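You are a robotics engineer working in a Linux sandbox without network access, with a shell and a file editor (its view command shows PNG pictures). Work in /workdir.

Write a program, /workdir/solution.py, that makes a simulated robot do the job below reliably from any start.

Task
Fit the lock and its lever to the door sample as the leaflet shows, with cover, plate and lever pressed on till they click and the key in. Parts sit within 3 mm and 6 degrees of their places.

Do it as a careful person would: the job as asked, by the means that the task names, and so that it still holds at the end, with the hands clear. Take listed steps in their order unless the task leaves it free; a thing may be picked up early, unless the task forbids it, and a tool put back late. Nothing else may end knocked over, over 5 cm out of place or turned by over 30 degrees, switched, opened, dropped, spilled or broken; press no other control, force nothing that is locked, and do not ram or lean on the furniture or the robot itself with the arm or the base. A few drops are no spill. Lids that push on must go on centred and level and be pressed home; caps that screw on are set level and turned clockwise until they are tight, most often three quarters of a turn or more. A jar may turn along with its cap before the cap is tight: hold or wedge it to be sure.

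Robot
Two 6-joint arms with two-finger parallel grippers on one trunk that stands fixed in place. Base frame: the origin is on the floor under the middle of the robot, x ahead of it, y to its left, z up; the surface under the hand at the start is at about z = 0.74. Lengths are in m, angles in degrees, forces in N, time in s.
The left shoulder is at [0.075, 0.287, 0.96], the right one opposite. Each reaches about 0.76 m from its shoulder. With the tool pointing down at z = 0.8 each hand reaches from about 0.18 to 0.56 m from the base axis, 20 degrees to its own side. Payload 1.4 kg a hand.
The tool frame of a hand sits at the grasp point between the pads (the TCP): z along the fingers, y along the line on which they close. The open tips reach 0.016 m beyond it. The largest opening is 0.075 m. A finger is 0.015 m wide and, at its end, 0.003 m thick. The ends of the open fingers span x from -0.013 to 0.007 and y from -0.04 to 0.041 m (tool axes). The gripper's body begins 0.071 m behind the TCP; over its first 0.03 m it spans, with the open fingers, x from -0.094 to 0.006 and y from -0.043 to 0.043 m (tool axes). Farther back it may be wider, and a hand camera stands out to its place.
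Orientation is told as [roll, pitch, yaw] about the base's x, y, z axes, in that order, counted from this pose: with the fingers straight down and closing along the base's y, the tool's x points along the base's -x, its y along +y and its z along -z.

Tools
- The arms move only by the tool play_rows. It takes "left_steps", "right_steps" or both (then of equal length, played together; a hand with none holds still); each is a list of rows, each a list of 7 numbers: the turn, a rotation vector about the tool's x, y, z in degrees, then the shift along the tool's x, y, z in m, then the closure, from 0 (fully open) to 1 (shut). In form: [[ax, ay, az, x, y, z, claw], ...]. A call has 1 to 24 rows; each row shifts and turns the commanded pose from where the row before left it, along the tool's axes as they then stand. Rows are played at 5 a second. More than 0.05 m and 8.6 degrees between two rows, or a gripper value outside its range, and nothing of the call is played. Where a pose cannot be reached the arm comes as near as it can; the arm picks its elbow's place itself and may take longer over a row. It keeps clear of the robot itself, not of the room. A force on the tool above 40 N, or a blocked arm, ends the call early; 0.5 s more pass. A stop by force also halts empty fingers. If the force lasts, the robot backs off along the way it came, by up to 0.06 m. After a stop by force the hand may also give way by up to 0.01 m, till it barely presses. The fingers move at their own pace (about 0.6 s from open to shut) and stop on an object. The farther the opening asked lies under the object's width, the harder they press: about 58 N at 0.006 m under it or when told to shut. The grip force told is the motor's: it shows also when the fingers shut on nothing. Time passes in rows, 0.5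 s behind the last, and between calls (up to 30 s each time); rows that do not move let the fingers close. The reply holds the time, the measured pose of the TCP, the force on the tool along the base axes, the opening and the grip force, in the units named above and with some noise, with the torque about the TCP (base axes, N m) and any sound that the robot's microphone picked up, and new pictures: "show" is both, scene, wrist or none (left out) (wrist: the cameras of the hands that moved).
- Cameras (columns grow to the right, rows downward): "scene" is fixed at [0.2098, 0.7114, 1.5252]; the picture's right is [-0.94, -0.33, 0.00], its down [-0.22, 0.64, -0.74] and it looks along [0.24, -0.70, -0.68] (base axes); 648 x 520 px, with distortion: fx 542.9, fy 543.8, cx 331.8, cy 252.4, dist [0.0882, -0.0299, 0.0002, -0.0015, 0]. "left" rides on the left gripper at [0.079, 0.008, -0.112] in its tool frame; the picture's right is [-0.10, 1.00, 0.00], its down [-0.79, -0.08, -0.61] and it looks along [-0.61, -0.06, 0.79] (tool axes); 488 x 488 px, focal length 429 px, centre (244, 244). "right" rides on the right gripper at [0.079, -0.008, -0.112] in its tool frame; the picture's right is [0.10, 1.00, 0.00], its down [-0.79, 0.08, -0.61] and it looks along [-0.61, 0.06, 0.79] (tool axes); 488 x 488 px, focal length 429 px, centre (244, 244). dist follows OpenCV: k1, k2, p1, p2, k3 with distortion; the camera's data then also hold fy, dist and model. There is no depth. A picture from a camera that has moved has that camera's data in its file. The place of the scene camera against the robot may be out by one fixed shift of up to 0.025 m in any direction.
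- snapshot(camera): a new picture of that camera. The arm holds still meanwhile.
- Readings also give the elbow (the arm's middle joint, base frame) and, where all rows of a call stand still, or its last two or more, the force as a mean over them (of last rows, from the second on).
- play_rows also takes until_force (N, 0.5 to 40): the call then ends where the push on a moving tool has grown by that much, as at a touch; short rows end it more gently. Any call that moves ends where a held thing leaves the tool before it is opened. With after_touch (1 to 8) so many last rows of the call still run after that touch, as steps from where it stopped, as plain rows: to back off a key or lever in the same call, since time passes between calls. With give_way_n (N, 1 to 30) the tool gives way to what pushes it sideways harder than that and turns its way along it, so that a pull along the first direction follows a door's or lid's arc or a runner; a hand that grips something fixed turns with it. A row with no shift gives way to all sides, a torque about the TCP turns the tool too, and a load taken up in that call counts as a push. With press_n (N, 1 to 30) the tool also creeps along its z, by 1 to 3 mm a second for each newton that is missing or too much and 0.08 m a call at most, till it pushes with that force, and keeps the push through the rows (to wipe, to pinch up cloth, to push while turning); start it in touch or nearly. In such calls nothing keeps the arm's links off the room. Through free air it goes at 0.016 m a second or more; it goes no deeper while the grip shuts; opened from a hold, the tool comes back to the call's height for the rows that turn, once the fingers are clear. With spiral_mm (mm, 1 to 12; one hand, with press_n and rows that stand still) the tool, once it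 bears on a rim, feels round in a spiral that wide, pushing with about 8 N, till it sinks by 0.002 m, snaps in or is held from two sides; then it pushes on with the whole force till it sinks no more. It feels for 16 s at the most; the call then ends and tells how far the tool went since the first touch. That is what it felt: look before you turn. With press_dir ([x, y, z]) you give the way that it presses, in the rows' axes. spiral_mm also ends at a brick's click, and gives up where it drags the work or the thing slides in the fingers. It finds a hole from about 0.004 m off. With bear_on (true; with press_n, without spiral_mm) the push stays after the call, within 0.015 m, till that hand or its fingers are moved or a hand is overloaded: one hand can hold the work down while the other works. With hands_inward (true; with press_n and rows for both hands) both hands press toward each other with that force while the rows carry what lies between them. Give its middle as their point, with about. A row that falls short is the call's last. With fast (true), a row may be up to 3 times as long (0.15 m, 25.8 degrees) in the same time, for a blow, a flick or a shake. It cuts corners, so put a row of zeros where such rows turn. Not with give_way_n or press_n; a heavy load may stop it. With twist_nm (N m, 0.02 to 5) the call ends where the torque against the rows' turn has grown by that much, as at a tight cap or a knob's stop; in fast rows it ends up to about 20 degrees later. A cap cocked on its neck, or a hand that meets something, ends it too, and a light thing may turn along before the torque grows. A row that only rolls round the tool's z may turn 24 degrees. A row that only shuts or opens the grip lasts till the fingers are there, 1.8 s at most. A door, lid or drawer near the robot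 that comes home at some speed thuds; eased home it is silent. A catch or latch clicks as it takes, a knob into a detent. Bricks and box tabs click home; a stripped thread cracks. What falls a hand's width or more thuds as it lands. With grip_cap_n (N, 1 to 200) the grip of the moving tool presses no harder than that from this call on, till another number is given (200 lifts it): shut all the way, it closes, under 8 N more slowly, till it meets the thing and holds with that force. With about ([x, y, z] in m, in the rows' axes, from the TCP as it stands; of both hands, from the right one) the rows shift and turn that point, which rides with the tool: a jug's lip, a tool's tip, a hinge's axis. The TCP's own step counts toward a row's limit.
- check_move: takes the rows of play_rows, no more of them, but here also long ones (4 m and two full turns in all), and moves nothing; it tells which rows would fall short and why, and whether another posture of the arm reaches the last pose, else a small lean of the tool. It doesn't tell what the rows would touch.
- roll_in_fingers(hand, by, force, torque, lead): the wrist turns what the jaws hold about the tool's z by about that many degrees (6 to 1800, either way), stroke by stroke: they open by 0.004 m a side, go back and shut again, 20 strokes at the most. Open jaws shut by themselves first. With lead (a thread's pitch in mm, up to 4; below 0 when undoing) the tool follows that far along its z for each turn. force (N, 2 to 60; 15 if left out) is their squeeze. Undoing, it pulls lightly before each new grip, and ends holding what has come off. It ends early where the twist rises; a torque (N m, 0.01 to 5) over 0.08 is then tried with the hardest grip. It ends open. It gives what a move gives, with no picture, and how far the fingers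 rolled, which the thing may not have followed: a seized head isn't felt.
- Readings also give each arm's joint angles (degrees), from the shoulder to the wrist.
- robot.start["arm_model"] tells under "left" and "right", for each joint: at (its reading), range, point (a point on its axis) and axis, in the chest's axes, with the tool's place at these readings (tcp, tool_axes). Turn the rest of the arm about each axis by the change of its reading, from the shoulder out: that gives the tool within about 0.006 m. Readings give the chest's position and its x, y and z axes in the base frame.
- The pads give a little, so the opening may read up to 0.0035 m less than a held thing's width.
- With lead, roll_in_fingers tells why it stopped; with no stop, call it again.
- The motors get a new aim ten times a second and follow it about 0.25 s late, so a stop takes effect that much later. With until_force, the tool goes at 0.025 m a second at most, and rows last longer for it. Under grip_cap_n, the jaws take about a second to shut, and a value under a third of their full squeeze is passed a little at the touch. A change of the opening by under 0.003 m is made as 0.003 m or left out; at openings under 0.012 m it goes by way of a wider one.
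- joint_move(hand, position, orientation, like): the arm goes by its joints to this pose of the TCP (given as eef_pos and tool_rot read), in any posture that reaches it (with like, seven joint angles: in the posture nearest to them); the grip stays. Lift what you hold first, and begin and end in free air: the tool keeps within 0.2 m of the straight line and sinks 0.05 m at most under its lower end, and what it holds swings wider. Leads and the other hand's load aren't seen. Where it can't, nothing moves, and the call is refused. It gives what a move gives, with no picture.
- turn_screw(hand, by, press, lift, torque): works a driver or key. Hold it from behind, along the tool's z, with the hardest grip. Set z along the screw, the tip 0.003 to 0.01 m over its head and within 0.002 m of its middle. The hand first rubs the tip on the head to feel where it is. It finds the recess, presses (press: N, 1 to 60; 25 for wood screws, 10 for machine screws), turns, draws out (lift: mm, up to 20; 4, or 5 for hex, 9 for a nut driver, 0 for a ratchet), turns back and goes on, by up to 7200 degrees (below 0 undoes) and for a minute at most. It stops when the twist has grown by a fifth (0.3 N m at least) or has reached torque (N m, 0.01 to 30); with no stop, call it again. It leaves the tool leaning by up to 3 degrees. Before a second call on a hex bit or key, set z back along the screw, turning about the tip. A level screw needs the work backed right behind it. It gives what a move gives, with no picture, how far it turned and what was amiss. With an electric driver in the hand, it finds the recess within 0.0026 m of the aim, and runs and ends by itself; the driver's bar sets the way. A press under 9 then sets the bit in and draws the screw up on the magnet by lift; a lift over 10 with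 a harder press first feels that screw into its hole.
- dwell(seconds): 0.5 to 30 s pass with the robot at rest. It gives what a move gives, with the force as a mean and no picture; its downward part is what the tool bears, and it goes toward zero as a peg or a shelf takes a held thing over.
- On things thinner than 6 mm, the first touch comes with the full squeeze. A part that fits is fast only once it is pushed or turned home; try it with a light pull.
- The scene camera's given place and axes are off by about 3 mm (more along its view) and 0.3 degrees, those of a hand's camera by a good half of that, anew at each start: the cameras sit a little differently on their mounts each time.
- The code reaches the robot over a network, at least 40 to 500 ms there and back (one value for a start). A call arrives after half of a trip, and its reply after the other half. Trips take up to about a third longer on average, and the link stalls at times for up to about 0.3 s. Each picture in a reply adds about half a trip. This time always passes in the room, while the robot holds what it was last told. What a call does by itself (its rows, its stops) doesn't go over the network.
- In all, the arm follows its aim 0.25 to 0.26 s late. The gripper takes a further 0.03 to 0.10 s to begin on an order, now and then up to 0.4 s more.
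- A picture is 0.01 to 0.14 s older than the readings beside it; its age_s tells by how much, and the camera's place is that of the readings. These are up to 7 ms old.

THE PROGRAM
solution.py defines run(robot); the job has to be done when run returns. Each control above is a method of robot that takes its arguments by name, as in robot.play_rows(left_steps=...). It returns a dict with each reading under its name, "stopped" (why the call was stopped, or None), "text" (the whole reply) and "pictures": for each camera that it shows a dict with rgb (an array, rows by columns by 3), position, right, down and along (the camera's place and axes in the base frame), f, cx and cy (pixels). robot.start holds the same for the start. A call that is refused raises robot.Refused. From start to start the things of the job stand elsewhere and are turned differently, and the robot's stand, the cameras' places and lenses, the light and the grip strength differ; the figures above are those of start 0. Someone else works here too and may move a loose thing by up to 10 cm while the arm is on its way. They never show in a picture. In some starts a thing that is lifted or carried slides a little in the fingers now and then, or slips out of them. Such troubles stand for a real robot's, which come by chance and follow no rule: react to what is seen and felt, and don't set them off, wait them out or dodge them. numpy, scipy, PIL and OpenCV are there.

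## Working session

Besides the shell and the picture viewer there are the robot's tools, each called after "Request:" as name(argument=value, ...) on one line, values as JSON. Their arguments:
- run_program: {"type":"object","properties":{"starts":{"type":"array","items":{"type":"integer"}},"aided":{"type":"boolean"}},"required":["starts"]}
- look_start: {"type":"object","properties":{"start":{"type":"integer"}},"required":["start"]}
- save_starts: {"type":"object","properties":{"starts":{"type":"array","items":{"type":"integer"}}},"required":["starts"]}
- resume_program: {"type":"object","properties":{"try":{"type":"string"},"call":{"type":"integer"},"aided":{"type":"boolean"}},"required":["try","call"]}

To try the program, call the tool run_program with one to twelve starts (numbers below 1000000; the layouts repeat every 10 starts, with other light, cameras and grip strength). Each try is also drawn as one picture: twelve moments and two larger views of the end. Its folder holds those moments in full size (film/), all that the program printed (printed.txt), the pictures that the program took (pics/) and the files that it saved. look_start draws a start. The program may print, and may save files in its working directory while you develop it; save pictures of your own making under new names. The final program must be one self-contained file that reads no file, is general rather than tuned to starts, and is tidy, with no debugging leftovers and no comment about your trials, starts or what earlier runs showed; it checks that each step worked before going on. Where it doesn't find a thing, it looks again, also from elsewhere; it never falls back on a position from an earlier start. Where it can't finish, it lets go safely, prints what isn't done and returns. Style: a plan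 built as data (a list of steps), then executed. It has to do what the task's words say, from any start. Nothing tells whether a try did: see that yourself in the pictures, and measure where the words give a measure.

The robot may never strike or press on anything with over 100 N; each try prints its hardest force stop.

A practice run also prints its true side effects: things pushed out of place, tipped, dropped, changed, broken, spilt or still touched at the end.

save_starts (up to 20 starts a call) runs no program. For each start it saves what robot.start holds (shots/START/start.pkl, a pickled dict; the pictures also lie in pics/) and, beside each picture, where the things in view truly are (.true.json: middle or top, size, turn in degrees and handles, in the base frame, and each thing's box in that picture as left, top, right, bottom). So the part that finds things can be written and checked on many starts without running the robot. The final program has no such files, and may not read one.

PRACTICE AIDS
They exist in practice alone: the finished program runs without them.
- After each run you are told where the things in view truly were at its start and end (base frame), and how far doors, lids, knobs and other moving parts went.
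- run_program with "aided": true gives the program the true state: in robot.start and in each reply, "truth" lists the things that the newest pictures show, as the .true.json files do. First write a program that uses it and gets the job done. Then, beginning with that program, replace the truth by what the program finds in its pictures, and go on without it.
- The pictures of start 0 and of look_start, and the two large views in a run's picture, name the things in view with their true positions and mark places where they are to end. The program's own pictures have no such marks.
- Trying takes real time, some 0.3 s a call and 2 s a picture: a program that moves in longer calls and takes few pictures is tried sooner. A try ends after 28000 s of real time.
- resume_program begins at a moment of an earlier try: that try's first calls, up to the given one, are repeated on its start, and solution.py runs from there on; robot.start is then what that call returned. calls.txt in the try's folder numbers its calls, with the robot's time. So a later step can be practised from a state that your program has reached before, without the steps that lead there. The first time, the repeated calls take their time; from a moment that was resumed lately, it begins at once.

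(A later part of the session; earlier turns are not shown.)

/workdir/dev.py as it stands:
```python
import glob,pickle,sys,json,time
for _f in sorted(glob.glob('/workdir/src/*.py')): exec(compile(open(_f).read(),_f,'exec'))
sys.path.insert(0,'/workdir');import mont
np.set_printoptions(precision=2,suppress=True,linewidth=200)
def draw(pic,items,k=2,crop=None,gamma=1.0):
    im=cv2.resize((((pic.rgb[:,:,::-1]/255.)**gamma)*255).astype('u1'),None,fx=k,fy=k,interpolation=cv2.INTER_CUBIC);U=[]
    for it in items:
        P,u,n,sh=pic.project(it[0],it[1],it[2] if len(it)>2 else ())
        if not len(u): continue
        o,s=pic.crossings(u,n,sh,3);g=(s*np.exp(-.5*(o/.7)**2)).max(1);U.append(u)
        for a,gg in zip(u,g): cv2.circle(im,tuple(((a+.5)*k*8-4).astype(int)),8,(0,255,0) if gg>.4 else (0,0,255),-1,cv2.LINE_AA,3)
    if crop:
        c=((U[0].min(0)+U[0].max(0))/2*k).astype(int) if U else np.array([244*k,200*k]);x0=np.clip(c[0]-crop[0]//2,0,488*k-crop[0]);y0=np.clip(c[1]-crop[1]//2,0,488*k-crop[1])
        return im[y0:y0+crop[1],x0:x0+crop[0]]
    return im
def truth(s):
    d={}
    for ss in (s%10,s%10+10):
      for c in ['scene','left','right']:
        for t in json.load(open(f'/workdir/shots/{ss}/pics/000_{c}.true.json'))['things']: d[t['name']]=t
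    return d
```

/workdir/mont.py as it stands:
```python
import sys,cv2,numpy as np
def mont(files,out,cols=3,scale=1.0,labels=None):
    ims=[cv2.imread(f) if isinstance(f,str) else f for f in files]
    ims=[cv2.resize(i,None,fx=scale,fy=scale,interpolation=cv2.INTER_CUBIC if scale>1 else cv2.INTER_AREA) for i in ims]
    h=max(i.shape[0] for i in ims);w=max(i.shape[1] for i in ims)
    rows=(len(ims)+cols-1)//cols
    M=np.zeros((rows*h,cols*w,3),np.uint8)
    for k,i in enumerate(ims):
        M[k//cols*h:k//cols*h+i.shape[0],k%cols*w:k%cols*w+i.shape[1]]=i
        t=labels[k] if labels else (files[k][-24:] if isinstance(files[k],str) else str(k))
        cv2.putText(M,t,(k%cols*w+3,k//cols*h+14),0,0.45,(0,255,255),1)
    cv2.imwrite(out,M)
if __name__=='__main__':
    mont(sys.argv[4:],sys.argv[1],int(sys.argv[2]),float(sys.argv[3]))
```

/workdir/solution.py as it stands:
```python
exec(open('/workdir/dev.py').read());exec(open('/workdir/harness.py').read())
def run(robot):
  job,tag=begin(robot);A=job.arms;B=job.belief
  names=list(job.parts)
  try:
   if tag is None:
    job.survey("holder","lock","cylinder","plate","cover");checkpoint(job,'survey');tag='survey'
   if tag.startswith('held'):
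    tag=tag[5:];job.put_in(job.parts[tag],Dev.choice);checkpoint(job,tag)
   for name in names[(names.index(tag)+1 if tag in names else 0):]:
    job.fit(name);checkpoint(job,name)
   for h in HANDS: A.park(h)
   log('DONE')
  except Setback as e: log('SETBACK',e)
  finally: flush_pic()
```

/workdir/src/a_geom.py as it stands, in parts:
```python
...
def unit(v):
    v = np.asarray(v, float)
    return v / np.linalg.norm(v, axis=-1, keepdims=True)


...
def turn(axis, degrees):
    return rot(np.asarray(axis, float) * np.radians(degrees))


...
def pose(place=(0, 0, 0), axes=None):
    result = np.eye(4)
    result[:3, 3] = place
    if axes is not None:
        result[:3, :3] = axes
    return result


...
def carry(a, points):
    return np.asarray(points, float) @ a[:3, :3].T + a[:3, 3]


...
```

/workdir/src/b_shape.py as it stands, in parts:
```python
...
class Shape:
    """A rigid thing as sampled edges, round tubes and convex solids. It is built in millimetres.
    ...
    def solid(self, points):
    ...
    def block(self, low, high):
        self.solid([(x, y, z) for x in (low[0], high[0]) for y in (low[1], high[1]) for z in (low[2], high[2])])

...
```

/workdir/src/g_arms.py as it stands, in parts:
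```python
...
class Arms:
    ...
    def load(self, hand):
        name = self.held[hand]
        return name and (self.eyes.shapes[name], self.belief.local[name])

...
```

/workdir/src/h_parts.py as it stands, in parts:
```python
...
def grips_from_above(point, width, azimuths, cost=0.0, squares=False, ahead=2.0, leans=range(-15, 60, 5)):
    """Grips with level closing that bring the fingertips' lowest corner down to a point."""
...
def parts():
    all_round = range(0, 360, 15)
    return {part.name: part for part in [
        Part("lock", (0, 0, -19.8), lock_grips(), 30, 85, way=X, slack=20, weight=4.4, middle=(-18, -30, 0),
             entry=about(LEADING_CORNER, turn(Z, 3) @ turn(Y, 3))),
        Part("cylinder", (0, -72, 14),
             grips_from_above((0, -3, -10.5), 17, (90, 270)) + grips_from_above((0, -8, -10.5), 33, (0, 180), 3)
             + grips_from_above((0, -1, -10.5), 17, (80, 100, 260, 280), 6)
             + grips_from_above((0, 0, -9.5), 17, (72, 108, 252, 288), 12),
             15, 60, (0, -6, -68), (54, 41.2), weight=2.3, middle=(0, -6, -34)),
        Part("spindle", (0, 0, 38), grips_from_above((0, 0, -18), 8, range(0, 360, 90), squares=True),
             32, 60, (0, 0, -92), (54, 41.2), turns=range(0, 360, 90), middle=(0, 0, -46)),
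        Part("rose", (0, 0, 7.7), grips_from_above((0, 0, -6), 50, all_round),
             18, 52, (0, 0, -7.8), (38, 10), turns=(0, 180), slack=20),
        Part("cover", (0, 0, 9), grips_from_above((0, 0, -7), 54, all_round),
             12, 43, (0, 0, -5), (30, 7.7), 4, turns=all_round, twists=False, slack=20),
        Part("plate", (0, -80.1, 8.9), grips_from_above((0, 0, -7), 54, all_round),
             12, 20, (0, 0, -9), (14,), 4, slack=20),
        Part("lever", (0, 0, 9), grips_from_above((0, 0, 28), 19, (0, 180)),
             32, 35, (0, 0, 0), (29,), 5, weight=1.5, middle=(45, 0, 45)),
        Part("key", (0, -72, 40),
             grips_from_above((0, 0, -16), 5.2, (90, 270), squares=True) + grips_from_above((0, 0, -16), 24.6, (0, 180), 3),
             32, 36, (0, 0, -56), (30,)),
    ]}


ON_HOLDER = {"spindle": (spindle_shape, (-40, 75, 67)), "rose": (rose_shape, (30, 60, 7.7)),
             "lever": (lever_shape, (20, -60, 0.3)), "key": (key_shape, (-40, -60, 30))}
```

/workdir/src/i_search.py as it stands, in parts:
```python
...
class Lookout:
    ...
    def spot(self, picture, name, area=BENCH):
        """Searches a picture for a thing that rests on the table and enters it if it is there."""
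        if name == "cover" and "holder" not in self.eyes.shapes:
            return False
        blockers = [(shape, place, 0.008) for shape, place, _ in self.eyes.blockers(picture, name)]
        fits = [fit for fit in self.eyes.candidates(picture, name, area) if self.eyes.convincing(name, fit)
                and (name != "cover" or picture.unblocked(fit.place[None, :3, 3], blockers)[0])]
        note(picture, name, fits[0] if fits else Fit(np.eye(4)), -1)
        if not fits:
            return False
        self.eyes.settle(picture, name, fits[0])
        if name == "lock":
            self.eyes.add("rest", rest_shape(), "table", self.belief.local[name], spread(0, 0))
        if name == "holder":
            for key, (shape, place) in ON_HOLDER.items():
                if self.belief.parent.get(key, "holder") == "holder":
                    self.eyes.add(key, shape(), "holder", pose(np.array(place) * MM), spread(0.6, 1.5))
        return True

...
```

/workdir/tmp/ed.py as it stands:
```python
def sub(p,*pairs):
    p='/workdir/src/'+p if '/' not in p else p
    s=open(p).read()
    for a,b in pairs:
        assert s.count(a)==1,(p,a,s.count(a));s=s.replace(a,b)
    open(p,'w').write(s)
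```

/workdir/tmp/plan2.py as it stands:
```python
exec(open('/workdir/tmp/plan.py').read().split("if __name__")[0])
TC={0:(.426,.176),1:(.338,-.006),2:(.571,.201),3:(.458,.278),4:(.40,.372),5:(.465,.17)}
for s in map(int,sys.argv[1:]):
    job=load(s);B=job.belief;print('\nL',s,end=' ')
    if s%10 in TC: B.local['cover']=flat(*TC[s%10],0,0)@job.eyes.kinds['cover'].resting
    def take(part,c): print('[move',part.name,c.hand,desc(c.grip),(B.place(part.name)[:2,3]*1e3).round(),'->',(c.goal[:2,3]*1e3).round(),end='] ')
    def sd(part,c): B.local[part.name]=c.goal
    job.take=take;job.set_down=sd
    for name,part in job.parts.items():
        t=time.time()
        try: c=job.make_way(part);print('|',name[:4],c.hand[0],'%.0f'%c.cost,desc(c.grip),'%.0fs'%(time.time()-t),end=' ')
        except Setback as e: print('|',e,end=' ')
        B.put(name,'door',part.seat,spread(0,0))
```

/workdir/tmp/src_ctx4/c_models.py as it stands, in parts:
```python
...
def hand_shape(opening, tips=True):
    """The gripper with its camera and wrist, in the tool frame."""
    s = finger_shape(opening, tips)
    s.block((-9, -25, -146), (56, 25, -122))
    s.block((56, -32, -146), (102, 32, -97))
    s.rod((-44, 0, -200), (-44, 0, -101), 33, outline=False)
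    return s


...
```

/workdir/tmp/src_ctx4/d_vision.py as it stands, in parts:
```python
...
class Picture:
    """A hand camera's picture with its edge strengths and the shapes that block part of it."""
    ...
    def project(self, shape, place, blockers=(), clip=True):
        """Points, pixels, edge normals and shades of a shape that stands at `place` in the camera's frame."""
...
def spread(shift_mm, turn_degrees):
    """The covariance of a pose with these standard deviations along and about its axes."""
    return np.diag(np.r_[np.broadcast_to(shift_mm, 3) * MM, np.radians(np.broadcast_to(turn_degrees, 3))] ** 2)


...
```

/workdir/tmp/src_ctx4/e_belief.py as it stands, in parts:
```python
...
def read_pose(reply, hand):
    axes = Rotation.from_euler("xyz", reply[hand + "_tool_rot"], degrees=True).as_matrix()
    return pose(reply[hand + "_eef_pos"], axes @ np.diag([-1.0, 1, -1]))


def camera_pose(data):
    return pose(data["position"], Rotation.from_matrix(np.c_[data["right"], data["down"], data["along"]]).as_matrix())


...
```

```bash
cd /workdir; ls runs/029_start37/film runs/008_start0 runs/008_start0/pics | head -60; cat runs/008_start0/solution.py | head -30
```

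```text
runs/008_start0:
calls.txt
film
film.png
log.pkl
pics
printed.txt
solution.py

runs/008_start0/pics:
000_left.json
000_left.png
000_right.json
000_right.png
000_scene.json
000_scene.png
005_left.json
005_left.png
008_left.json
008_left.png
012_right.json
012_right.png
014_right.json
014_right.png
020_right.json
020_right.png
021_right.json
021_right.png
024_right.json
024_right.png
025_right.json
025_right.png
027_right.json
027_right.png
028_right.json
028_right.png
031_right.json
031_right.png
032_right.json
032_right.png
035_right.json
035_right.png
036_right.json
036_right.png

runs/029_start37/film:
00_0s.png
01_30s.png
02_57s.png
03_78s.png
04_95s.png
05_119s.png
06_144s.png
07_179s.png
08_210s.png
09_249s.png
10_309s.png
11_347s.png
exec(open('/workdir/dev.py').read())
def run(robot):
    E=Eyes(robot.start);A=Arms(robot,E);B=E.belief;log=[]
    for h in HANDS: A.park(h)
    for h in HANDS:
        for k,v in enumerate([(0.33,-35,0.33,20),(0.42,-33,0.26,24)]):
            A.travel(h,A.polar(h,*v));p=A.picture(h)
            if k==0:
                print(E.see_fingers(p));f=E.candidates(p,'door',(0.4,0.72,-0.2,0.2))[0];print(f)
                if 'door' in E.shapes: B.learn(p.camera,'door',f.place,f.information,f.pull)
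                else: E.settle(p,'door',f)
            else: print(E.see(p,'door'))
        A.park(h)
    A.travel('right',pose((0.24,-0.25,1.02),turn(Z,65)@downward(0,25)))
    def shot():
        print(A.miss('left',G),robot.snapshot(camera='right').keys())
        p=A.picture('right');log.append((p.rgb,p.focal,B.between('right camera','left')[0],E.opening['left'],A.true_joints('left'),B.place('right camera')))
    for op,roll in ((0.075,0),(0.075,-80),(0.034,-80),(0.034,0),(0.034,100)):
        A.claw['left']=1-op/.075
        G=pose((0.36,0.08,0.87),downward(-25+roll,0));G=shifted(G,G[:3,:3]@(0.044,0,0));A.travel('left',G);shot()
    r=robot.joint_move(hand='left',position=A.reply['left_eef_pos'],orientation=A.reply['left_tool_rot']);print(A.reply['time_s'],r['text'])
    pickle.dump(log,open('log.pkl','wb'))
```

```bash
cd /workdir; cat > tmp/h1.py <<'E'
exec(open('/workdir/dev.py').read())
log=pickle.load(open('runs/008_start0/log.pkl','rb'));ims=[]
for k in (0,1,4):
    rgb,f,T,op,q,cam=log[k];p=Picture(dict(rgb=rgb,f=f,cx=244,cy=244))
    s=Shape();s.box((56,-32,-146),(102,32,-97));s.box((-9,-25,-146),(56,25,-122))
    c=Shape();c.box((-21,-21,-21),(21,21,3));M=pose((.079,.008,-.112),np.c_[unit((-.1,1,0)),unit((-.79,-.08,-.61)),unit((-.61,-.06,.79))])
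    im=cv2.resize((((rgb[:,:,::-1]/255.)**.6)*255).astype('u1'),None,fx=2,fy=2,interpolation=cv2.INTER_CUBIC)
    for sh,P,col in((s,T,(0,0,255)),(c,T@M,(0,255,0))):
        for u in p.project(sh,P)[1]: cv2.circle(im,tuple((u*2+1).astype(int)),1,col,-1)
    ims.append(im[:640])
mont.mont(ims,'tmp/m.png',2,.95)
E
python tmp/h1.py
```

```text
(no output)
```

View /workdir/tmp/m.png

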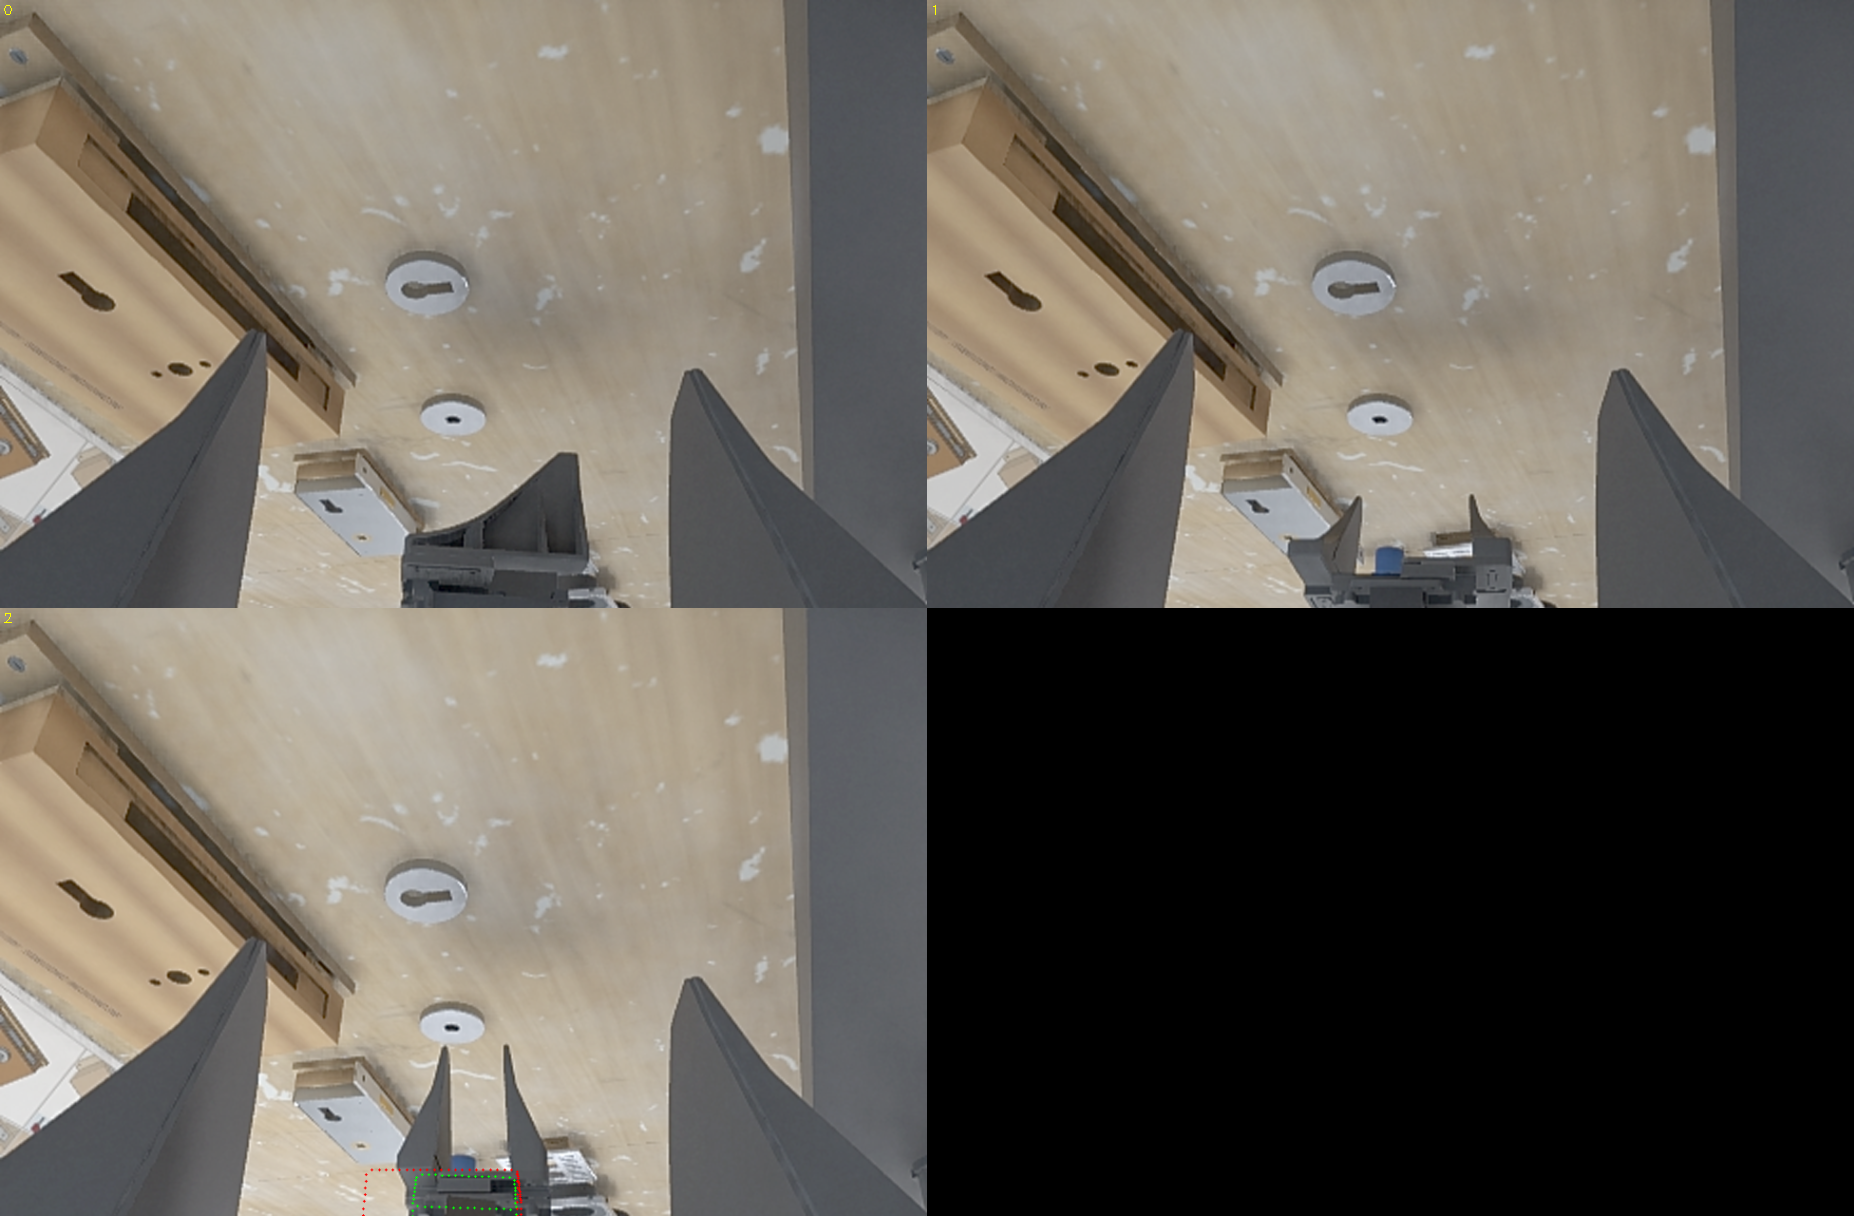

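```bash
cd /workdir; python mont.py tmp/m.png 3 1 runs/029_start37/film/03_78s.png runs/029_start37/film/05_119s.png runs/029_start37/film/07_179s.png runs/029_start37/film/09_249s.png runs/029_start37/film/10_309s.png runs/029_start37/film/11_347s.png
```

```text
(no output)
```

View /workdir/tmp/m.png

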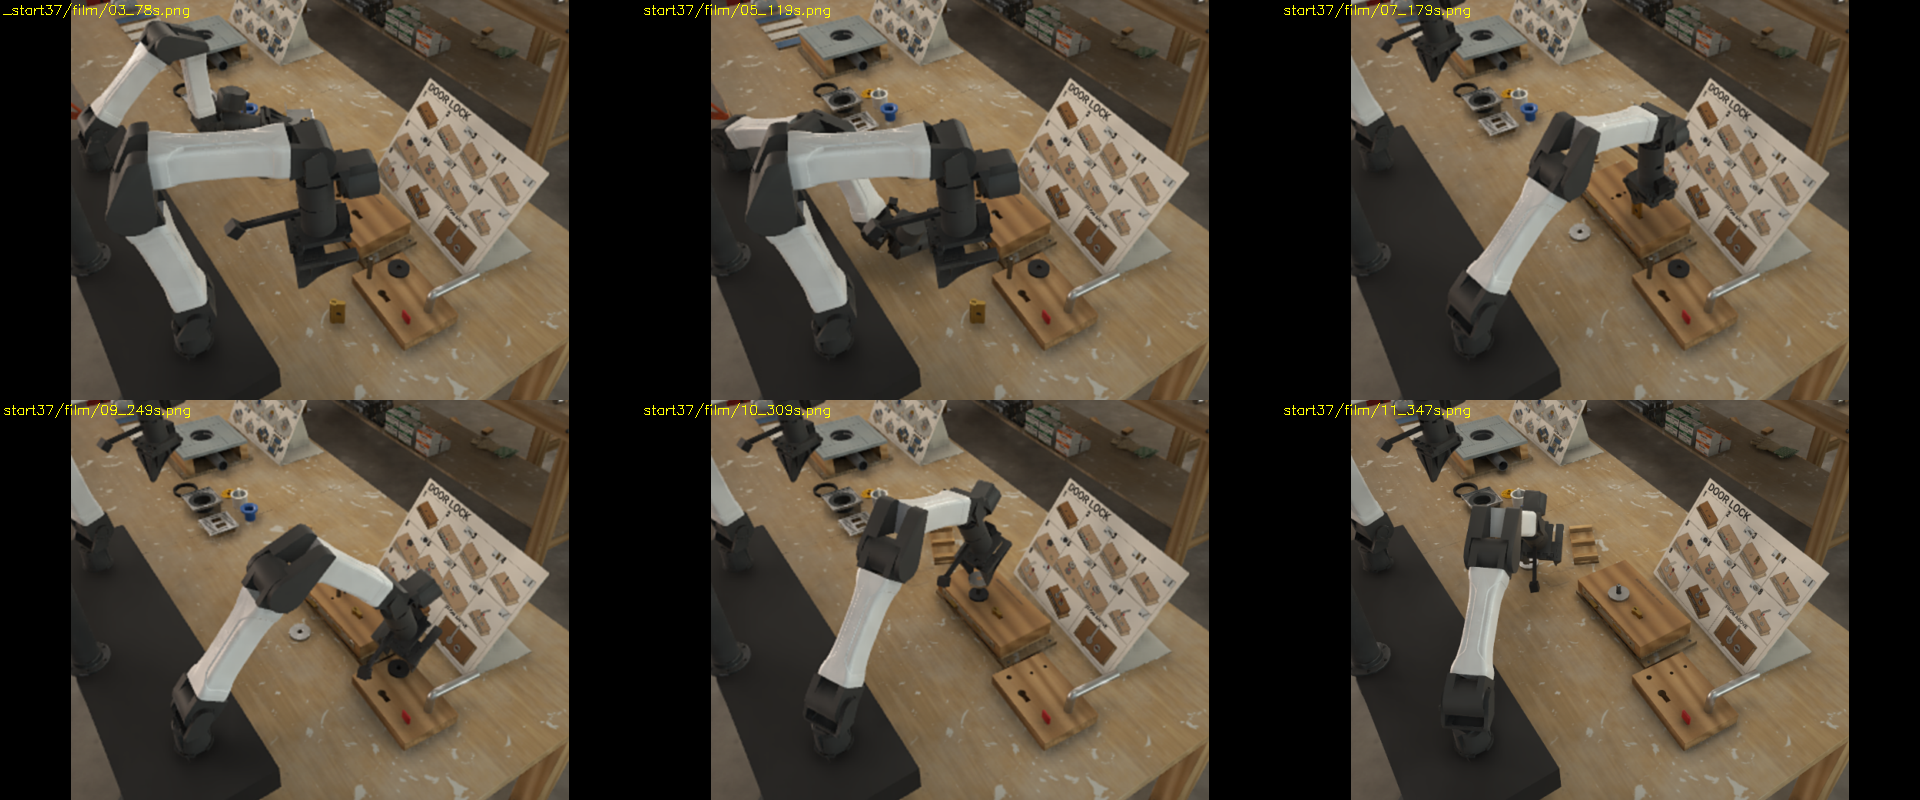

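```bash
cd /workdir; python - <<'E'
exec(open('/workdir/tmp/ed.py').read())
sub('c_models.py',('''    s.block((-9, -25, -146), (56, 25, -122))
    s.block((56, -32, -146), (102, 32, -97))
''','''    s.solid([(x, y, z) for y in (-22, 22) for x, z in ((89, -102), (67, -119), (84, -141), (106, -124))])
    s.rod((-12, 0, -138), (80, 0, -124), 14, outline=False)
'''))
sub('h_parts.py',('''ON_HOLDER = {"spindle": (spindle_shape, (-40, 75, 67)), "rose": (rose_shape, (30, 60, 7.7)),
             "lever": (lever_shape, (20, -60, 0.3)), "key": (key_shape, (-40, -60, 30))}''',
'''ON_HOLDER = {"spindle": (spindle_shape, (-40, 75, 67), 0), "rose": (rose_shape, (30, 60, 7.7), 0),
             "lever": (lever_shape, (20, -60, 0.3), 2), "key": (key_shape, (-40, -60, 30), 0)}'''),
("\n             + grips_from_above((0, 0, -9.5), 17, (72, 108, 252, 288), 12),",","))
sub('i_search.py',('''(shape, place) in ON''','''(shape, place, droop) in ON'''),("pose(np.array(place) * MM), spread(0.6, 1.5))","pose(np.array(place) * MM, turn(Y, droop)), spread(0.6, 1.5))"))
E
cat > tmp/h2.py <<'E'
exec(open('/workdir/dev.py').read())
ims=[]
for s in (1,2,3,5,7,8):
  S=pickle.load(open(f'shots/{s}/start.pkl','rb'));d=S['pictures']['scene'];C=camera_pose(d)
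  for h in HANDS:
    T=inv(C)@read_pose(S,h);sh=Shape();sh.solid([(x, y, z) for y in (-22, 22) for x, z in ((89, -102), (67, -119), (84, -141), (106, -124))]);sh.rod((-12, 0, -138), (80, 0, -124), 14, outline=False)
    pts=np.vstack([sh.cloud,[[0,0,.016]]]);u=cv2.projectPoints(carry(T,pts),np.zeros(3),np.zeros(3),np.array([[d['f'],0,d['cx']],[0,d.get('fy',d['f']),d['cy']],[0,0,1]]),np.array(d.get('dist',[0]*5),float))[0][:,0]
    c=u.mean(0).astype(int);H,W=d['rgb'].shape[:2]
    if not(60<c[0]<W-60 and 60<c[1]<H-60): continue
    im=cv2.resize((((d['rgb'][:,:,::-1]/255.)**.55)*255).astype('u1'),None,fx=2,fy=2,interpolation=cv2.INTER_CUBIC)
    cv2.polylines(im,[cv2.convexHull((u[:8]*2).astype(int))],True,(0,0,255));cv2.circle(im,tuple((u[-1]*2).astype(int)),3,(0,255,0))
    im=cv2.copyMakeBorder(im,200,200,200,200,0);ims.append(im[c[1]*2+50:c[1]*2+420,c[0]*2:c[0]*2+400])
mont.mont(ims[:8],'tmp/m.png',4,1)
E
python tmp/h2.py
```

```text
(no output)
```

View /workdir/tmp/m.png

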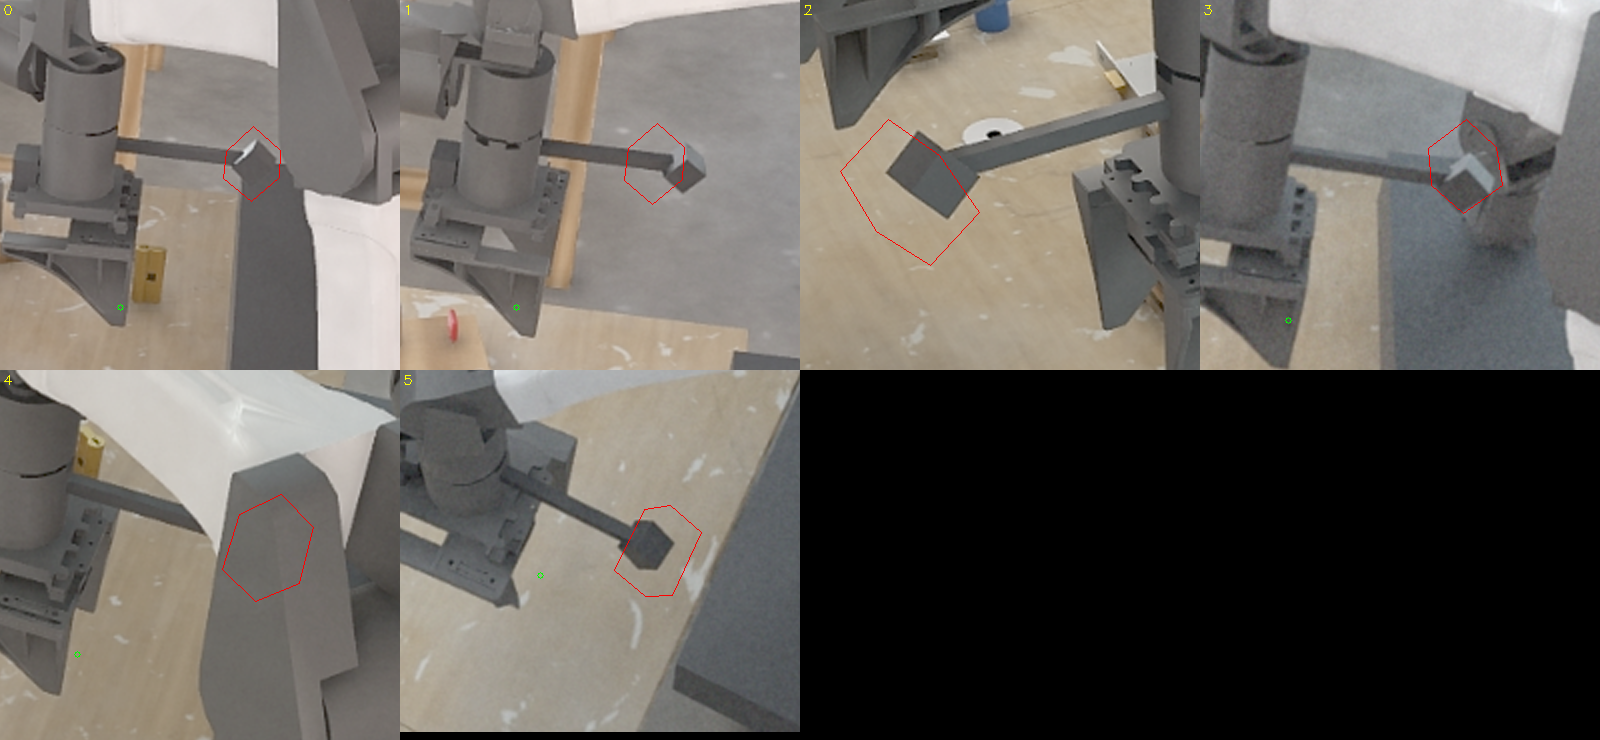

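```bash
cd /workdir; (python tmp/plan2.py 28 20 > tmp/o1 2>&1 & python tmp/plan2.py 22 23 > tmp/o2 2>&1; wait); cat tmp/o1 tmp/o2
```

```text
L 28 [move cylinder right az-90 lean5 w17 [397.   4.] -> [ 280. -240.]] | lock l 16 az-90 lean4 w20 4s | cyli r 18 az0 lean40 w33 0s | spin r 15 az90 lean50 w8 0s | rose r 14 az15 lean45 w50 1s | cove l 14 az-150 lean45 w54 5s | plat r 14 az30 lean40 w54 1s | leve r 16 az0 lean50 w19 0s | key r 17 az0 lean40 w24 0s 
L 20 | lock l 28 az-90 lean0 w20 1s | cyli r 16 az0 lean25 w33 0s | spin r 13 az0 lean40 w8 0s | rose r 14 az15 lean40 w50 0s | cove r 14 az45 lean40 w54 6s | plat r 13 az45 lean20 w54 1s | leve r 15 az0 lean40 w19 0s | key r 15 az0 lean30 w24 0s 
L 22 | lock l 34 az-90 lean-12 w20 1s | cyli r 24 az80 lean55 w17 0s | spin r 12 az0 lean30 w8 0s | rose r 12 az15 lean30 w50 1s | cove l 15 az-15 lean40 w54 3s | plat r 12 az120 lean-5 w54 1s | leve r 14 az0 lean30 w19 0s | key r 15 az0 lean25 w24 0s 
L 23 | lock l 22 az-90 lean-4 w20 1s | cyli r 16 az90 lean35 w17 0s | spin r 13 az0 lean35 w8 0s | rose r 13 az15 lean30 w50 0s | cove l 14 az-15 lean35 w54 6s | plat r 12 az30 lean20 w54 1s | leve r 14 az0 lean35 w19 0s | key r 13 az-90 lean-10 w5 0s 
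```

Request:
run_program(starts=[37,39,38])

```text
start 37: the program ran to its end; ended at 566 s after 356 calls; force stops 0; side effects: dl lever is still touched; picture: runs/030_start37/film.png
truly, at the start (base frame, m): mortise lock middle [0.597, 0.229, 0.771], turned -115.0 degrees; lock cylinder middle [0.347, -0.343, 0.774], turned -41.0 degrees; square spindle middle [0.46, -0.303, 0.791], turned -93.0 degrees; handle rose middle [0.529, -0.322, 0.769], turned -93.0 degrees; door key middle [0.453, -0.438, 0.772], turned -93.0 degrees; rose cover middle [0.411, -0.081, 0.745], turned 86.0 degrees; keyhole plate middle [0.449, 0.173, 0.744], turned -23.0 degrees; door lever middle [0.57, -0.444, 0.798], turned -93.0 degrees; fittings holder middle [0.496, -0.38, 0.768], turned -93.0 degrees; lock rest middle [0.605, 0.225, 0.752], turned -115.0 degrees
truly, at the end (base frame, m): mortise lock middle [0.509, -0.105, 0.786], turned -90.0 degrees; lock cylinder middle [0.53, -0.155, 0.786], turned -90.0 degrees; square spindle middle [0.53, -0.075, 0.798], turned -90.0 degrees; door key middle [0.453, -0.438, 0.772], turned -93.0 degrees; rose cover middle [0.53, -0.075, 0.812], turned 87.0 degrees; keyhole plate middle [0.53, -0.155, 0.812], turned -90.0 degrees; door lever middle [0.534, -0.075, 0.857], turned -95.0 degrees; door lock leaflet middle [0.775, -0.213, 0.873], turned -96.0 degrees; drain grate middle [0.431, 0.435, 0.76], turned -90.0 degrees; fittings holder middle [0.496, -0.38, 0.768], turned -93.0 degrees; grate rest middle [0.431, 0.435, 0.749], turned -90.0 degrees; lock rest middle [0.605, 0.225, 0.752], turned -115.0 degrees; drain frame middle [0.435, 0.565, 0.76], turned -90.0 degrees; trap cup middle [0.542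, 0.515, 0.772], turned -90.0 degrees

start 39: the program ran to its end; ended at 631 s after 324 calls; force stops 0; side effects: none; picture: runs/030_start39/film.png
truly, at the start (base frame, m): mortise lock middle [0.617, 0.296, 0.771], turned -73.0 degrees; lock cylinder middle [0.466, -0.273, 0.774], turned 47.0 degrees; square spindle middle [0.42, -0.342, 0.791], turned -94.0 degrees; handle rose middle [0.489, -0.362, 0.769], turned -94.0 degrees; door key middle [0.411, -0.476, 0.772], turned -94.0 degrees; rose cover middle [0.346, 0.144, 0.745], turned -120.0 degrees; keyhole plate middle [0.362, 0.005, 0.744], turned -51.0 degrees; door lever middle [0.527, -0.485, 0.798], turned -94.0 degrees; fittings holder middle [0.455, -0.419, 0.768], turned -94.0 degrees
truly, at the end (base frame, m): mortise lock middle [0.51, -0.055, 0.786], turned -90.0 degrees; lock cylinder middle [0.53, -0.104, 0.786], turned -90.0 degrees; door key middle [0.529, -0.097, 0.822], turned -90.0 degrees; rose cover middle [0.53, -0.025, 0.812], turned -168.0 degrees; keyhole plate middle [0.53, -0.105, 0.812], turned -90.0 degrees; door lever middle [0.586, -0.026, 0.846], turned -91.0 degrees; fittings holder middle [0.455, -0.419, 0.768], turned -94.0 degrees; drain grate middle [0.431, 0.485, 0.76], turned -90.0 degrees; grate rest middle [0.431, 0.485, 0.749], turned -90.0 degrees; dip tube middle [0.535, 0.482, 0.761], turned -90.0 degrees

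start 38: the program ran to its end; ended at 434 s after 158 calls; force stops 0; side effects: none; picture: runs/030_start38/film.png
truly, at the start (base frame, m): mortise lock middle [0.615, 0.307, 0.771], turned -64.0 degrees; lock cylinder middle [0.403, -0.001, 0.774], turned -40.0 degrees; square spindle middle [0.406, -0.216, 0.791], turned -98.0 degrees; handle rose middle [0.473, -0.24, 0.769], turned -98.0 degrees; door key middle [0.387, -0.349, 0.772], turned -98.0 degrees; rose cover middle [0.469, 0.435, 0.745], turned 52.0 degrees; keyhole plate middle [0.403, 0.069, 0.744], turned -110.0 degrees; door lever middle [0.503, -0.366, 0.798], turned -98.0 degrees; fittings holder middle [0.435, -0.296, 0.768], turned -98.0 degrees
truly, at the end (base frame, m): mortise lock middle [0.56, -0.005, 0.786], turned -90.0 degrees; lock cylinder middle [0.278, -0.187, 0.774], turned -134.0 degrees; square spindle middle [0.406, -0.216, 0.791], turned -98.0 degrees; handle rose middle [0.473, -0.24, 0.769], turned -98.0 degrees; door key middle [0.387, -0.349, 0.772], turned -98.0 degrees; rose cover middle [0.469, 0.435, 0.745], turned 52.0 degrees; keyhole plate middle [0.403, 0.069, 0.744], turned -110.0 degrees; door lever middle [0.503, -0.366, 0.798], turned -98.0 degrees; fittings holder middle [0.435, -0.296, 0.768], turned -98.0 degrees; drain grate middle [0.481, 0.535, 0.76], turned -90.0 degrees; grate rest middle [0.481, 0.535, 0.749], turned -90.0 degrees
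```

```bash
cd /workdir; cat > tmp/lg.sh <<'E'
#!/bin/bash
# lg.sh RUN 'from pattern' [n]
grep -v -E "settle|dwell" /workdir/runs/$1/log.txt | sed -n "/$2/,\$p" | head -${3:-60} | sed 's/  */ /g; s/\[ /[/g' | cut -c1-${4:-150}
E
chmod +x tmp/lg.sh; tmp/lg.sh 030_start39 'held plate' 130 | grep -v " door "
```

```text
422.0 CHECKPOINT 205 held plate
427.2 pic 54 r plate 0.81/149 s0 [-0.1 -0. 0.1 -0.1 0. -0.1]
429.6 pic 55 r plate 0.80/149 s0 [-0. -0. 0.1 -0.1 0.1 -0.1]
431.9 pic 56 r plate 0.80/149 s0 [-0. -0. 0. -0. -0. -0.]
435.0 off [-0.3 0. 13. ] [0.1 -0. 0.2]
436.6 off [0.2 -0.1 12.4] [0.1 -0. 0.2]
438.1 off [0.6 0.3 13.2] [0.2 -0.3 0.2]
439.8 off [-0.4 0.2 12.9] [0.2 -0. 0.1]
441.4 off [0.5 -0.3 12.8] [0.1 -0.3 0.6]
443.0 off [0.1 -0.1 12.9] [0.2 -0. -0.6]
444.6 off [0.1 0.1 12.9] [0.1 -0.1 1.8]
446.4 off [-0. 0.2 12.8] [0.4 0.2 -1.7]
446.4 pic 57 r plate 0.78/149 s0 [-0. -0. 0. 0. -0.1 -0. ]
449.2 off [1.1 0.3 13. ] [0.1 -0.3 2.7]
451.1 off [0.2 -1. 12.1] [0.1 -0.3 -2.6]
452.9 off [0.5 -0.9 7.7] [0.2 -0.1 3.7]
454.9 off [1.1 -0.5 1.2] [0.4 -0.3 0.7]
454.9 off [1.1 -0.5 1.2] [0.4 -0.3 0.7]
456.7 press 5 (np.float64(0.01154159634874995), np.float64(1.7374638555546091))
456.7 off [1.2 0.3 1.6] [0.2 -0.5 0.4]
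458.4 press 9 (np.float64(0.031773815034129654), np.float64(5.230702012780805))
458.4 off [1.8 0.5 1.6] [0.3 -0.8 0.4]
460.2 press 13 (np.float64(0.051622512723015615), np.float64(8.659522099515467))
460.2 off [1.6 0.1 1.6] [0.3 -1. 0.2]
462.0 CALL 229 play_rows {} F [3.3, 1.3, 16.6] heard: snap
462.0 press 17 (np.float64(0.07234360036375137), np.float64(12.032116116694903))
467.9 pic 58 r plate 0.75/140 s2 [0.6 0.2 -0.1 0.2 -0.4 0.1]
467.9 off [0.3 0. 0.4] [0.2 -0.3 0. ]
470.2 CHECKPOINT 234 plate
470.2 TAKE lever right 13.84216009411158 [5.7 0. -8.2] 0.019
477.5 pic 59 r lever 0.62/74 s43 [-1.4 1.2 -6.1 0.1 8.6 -0.4]
480.6 pic 60 r holder 0.81/43 s1 [0.5 -0.4 0.4 0. -0.1 0. ]
480.6 pic 60 r lever 0.56/122 s16 [-3.4 -1.4 4.6 -0.7 2.8 0.7]
486.2 pic 61 r holder 0.81/40 s1 [0.5 0. 0.4 0.1 -0.1 0.1]
486.2 pic 61 r lever 0.59/126 s39 [-1.2 -0.1 3.5 0.3 -1.5 -0.4]
490.5 closed 18.2 19.0
493.0 weight 1.3975798581867949
493.0 pic 62 r holder 0.80/40 s1 [-0.4 0.3 -0.2 0.2 0.1 0.1]
493.0 pic 62 r lever 0.78/85 s7 [2. 0.3 -1.3 0.1 -4.5 0.9]
493.0 in hand [-2.3 0.2 0.6 0.7 4.4 0.9]
495.3 CHECKPOINT 248 held lever
504.5 pic 63 r lever 0.71/87 s4 [0.3 0. -0.3 -0.2 0.2 0.2]
509.3 pic 64 r lever 0.67/90 s3 [0.5 -0. -0.5 -0.1 0. 0.1]
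513.1 pic 65 r lever 0.69/91 s3 [0.3 -0. -0.3 -0.3 0.1 0. ]
518.9 off [0.8 0.5 29.4] [0.2 -0.2 -0.2]
520.6 off [-1.7 -1.5 21.5] [-0.4 0.5 -0.1]
523.2 off [-1.5 -0.5 9.3] [-0.1 0. 0.1]
525.4 off [-1.4 -0.4 8.4] [-0.1 -0.2 0.2]
527.0 off [-1.3 -1. 7.6] [-0.1 0. 0.1]
528.6 off [-1.1 -1.1 6.6] [-0.1 0.3 -0. ]
530.5 off [-0.9 -1. 6.7] [0. 0. -0.]
532.1 off [-0.7 -0.7 6. ] [-0. 0.3 -0.2]
532.1 off [-0.7 -0.7 6. ] [-0. 0.3 -0.2]
533.9 press 5 (np.float64(0.007289103098847979), np.float64(1.2352418582188125))
533.9 off [0.5 0.5 4. ] [0.3 -0.2 0. ]
535.6 press 9 (np.float64(0.03552259815666161), np.float64(5.771235405100947))
535.6 off [1.3 1.5 4.6] [0.5 -0.3 0.3]
537.5 press 13 (np.float64(0.057039952929654365), np.float64(9.851057728595585))
537.5 off [0.4 1.7 3. ] [0.5 -0.3 0.2]
539.2 press 17 (np.float64(0.08403598968721389), np.float64(14.65177673837026))
539.2 off [1.1 2.5 3.4] [0.8 -0.6 0.1]
541.0 press 21 (np.float64(0.10872566197520031), np.float64(19.599109203489686))
541.0 off [1.9 2.9 3.5] [1.1 -1.1 0.1]
543.3 CALL 275 play_rows {} F [0.4, 0.7, 1.9] heard: snap | stopped in row 4 (right hand): the arm was blocked; the commanded pose is now the measured
543.3 press 25 (np.float64(0.028007826639749007), np.float64(4.890118302119473))
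549.2 pic 66 r lever 0.70/98 s17 [-0.4 -0.2 -11.5 -0. 0.1 -1.4]
549.2 off [-0.1 -0.1 -11.3] [0. 0.2 -1.4]
551.7 CHECKPOINT 280 lever
551.7 TAKE key right 13.47996639002439 [0. 1.7 -9.8] 0.005200000000000001
561.1 pic 67 r holder 0.82/79/0.93 s2 [0.6 -0.6 -0.8 0. 0.1 0. ]
561.1 pic 67 r key 0.62/71 s2 [0. -0. -0.4 -2. 0.6 0.9]
565.4 pic 68 r holder 0.79/56/0.86 s3 [0.6 0.2 0.1 0.2 -0.2 0.1]
565.4 pic 68 r key 0.66/102 s2 [-0.1 -0.1 -0.6 -0.9 0.1 -0.2]
576.7 pic 69 r holder 0.76/45/0.86 s2 [0.6 0.1 -0.2 0.1 0.1 -0.1]
576.7 pic 69 r key 0.67/71 s10 [0.3 -1.2 -2.5 -0.4 -1.2 0.6]
582.2 closed 4.8999999999999995 5.2
584.8 weight 0.9685388904585963
584.8 pic 70 r holder 0.77/51 s4 [0.7 0.5 -0.1 0. 0. 0.2]
584.8 pic 70 r key 0.79/48 s1 [-0.3 -1. -1.1 1.6 -0.5 0.3]
584.8 in hand [-0.1 0.1 -0.9 0.4 -1.4 0.3]
587.2 CHECKPOINT 301 held key
594.6 pic 71 r key 0.71/50 s1 [-0.1 -0.3 -0.8 0.5 -0.1 -0.5]
596.9 pic 72 r key 0.72/50 s0 [-0. -0.2 -0.6 0.1 -0. -0.1]
602.2 pic 73 r key 0.68/50 s1 [-0.1 0.3 0.8 -0. -0. -0.4]
608.0 off [1. -1.1 27.8] [-0. -0.2 -0.3]
610.5 off [-0.2 -2.4 5.4] [-0.3 -0.1 -0.2]
612.2 off [-0. -2.2 -0.4] [-0.2 -0.7 0. ]
612.2 off [-0. -2.2 -0.4] [-0.2 -0.7 0. ]
613.9 press 3 (np.float64(0.018209093867308037), np.float64(3.7388419442282905))
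619.8 pic 74 r key 0.47/31 s3 [1. -0.5 2.5 0. 0.1 0.6]
619.8 off [0.1 -0.1 1.6] [-0. 0.1 0.7]
622.1 CHECKPOINT 321 key
630.5 DONE
```

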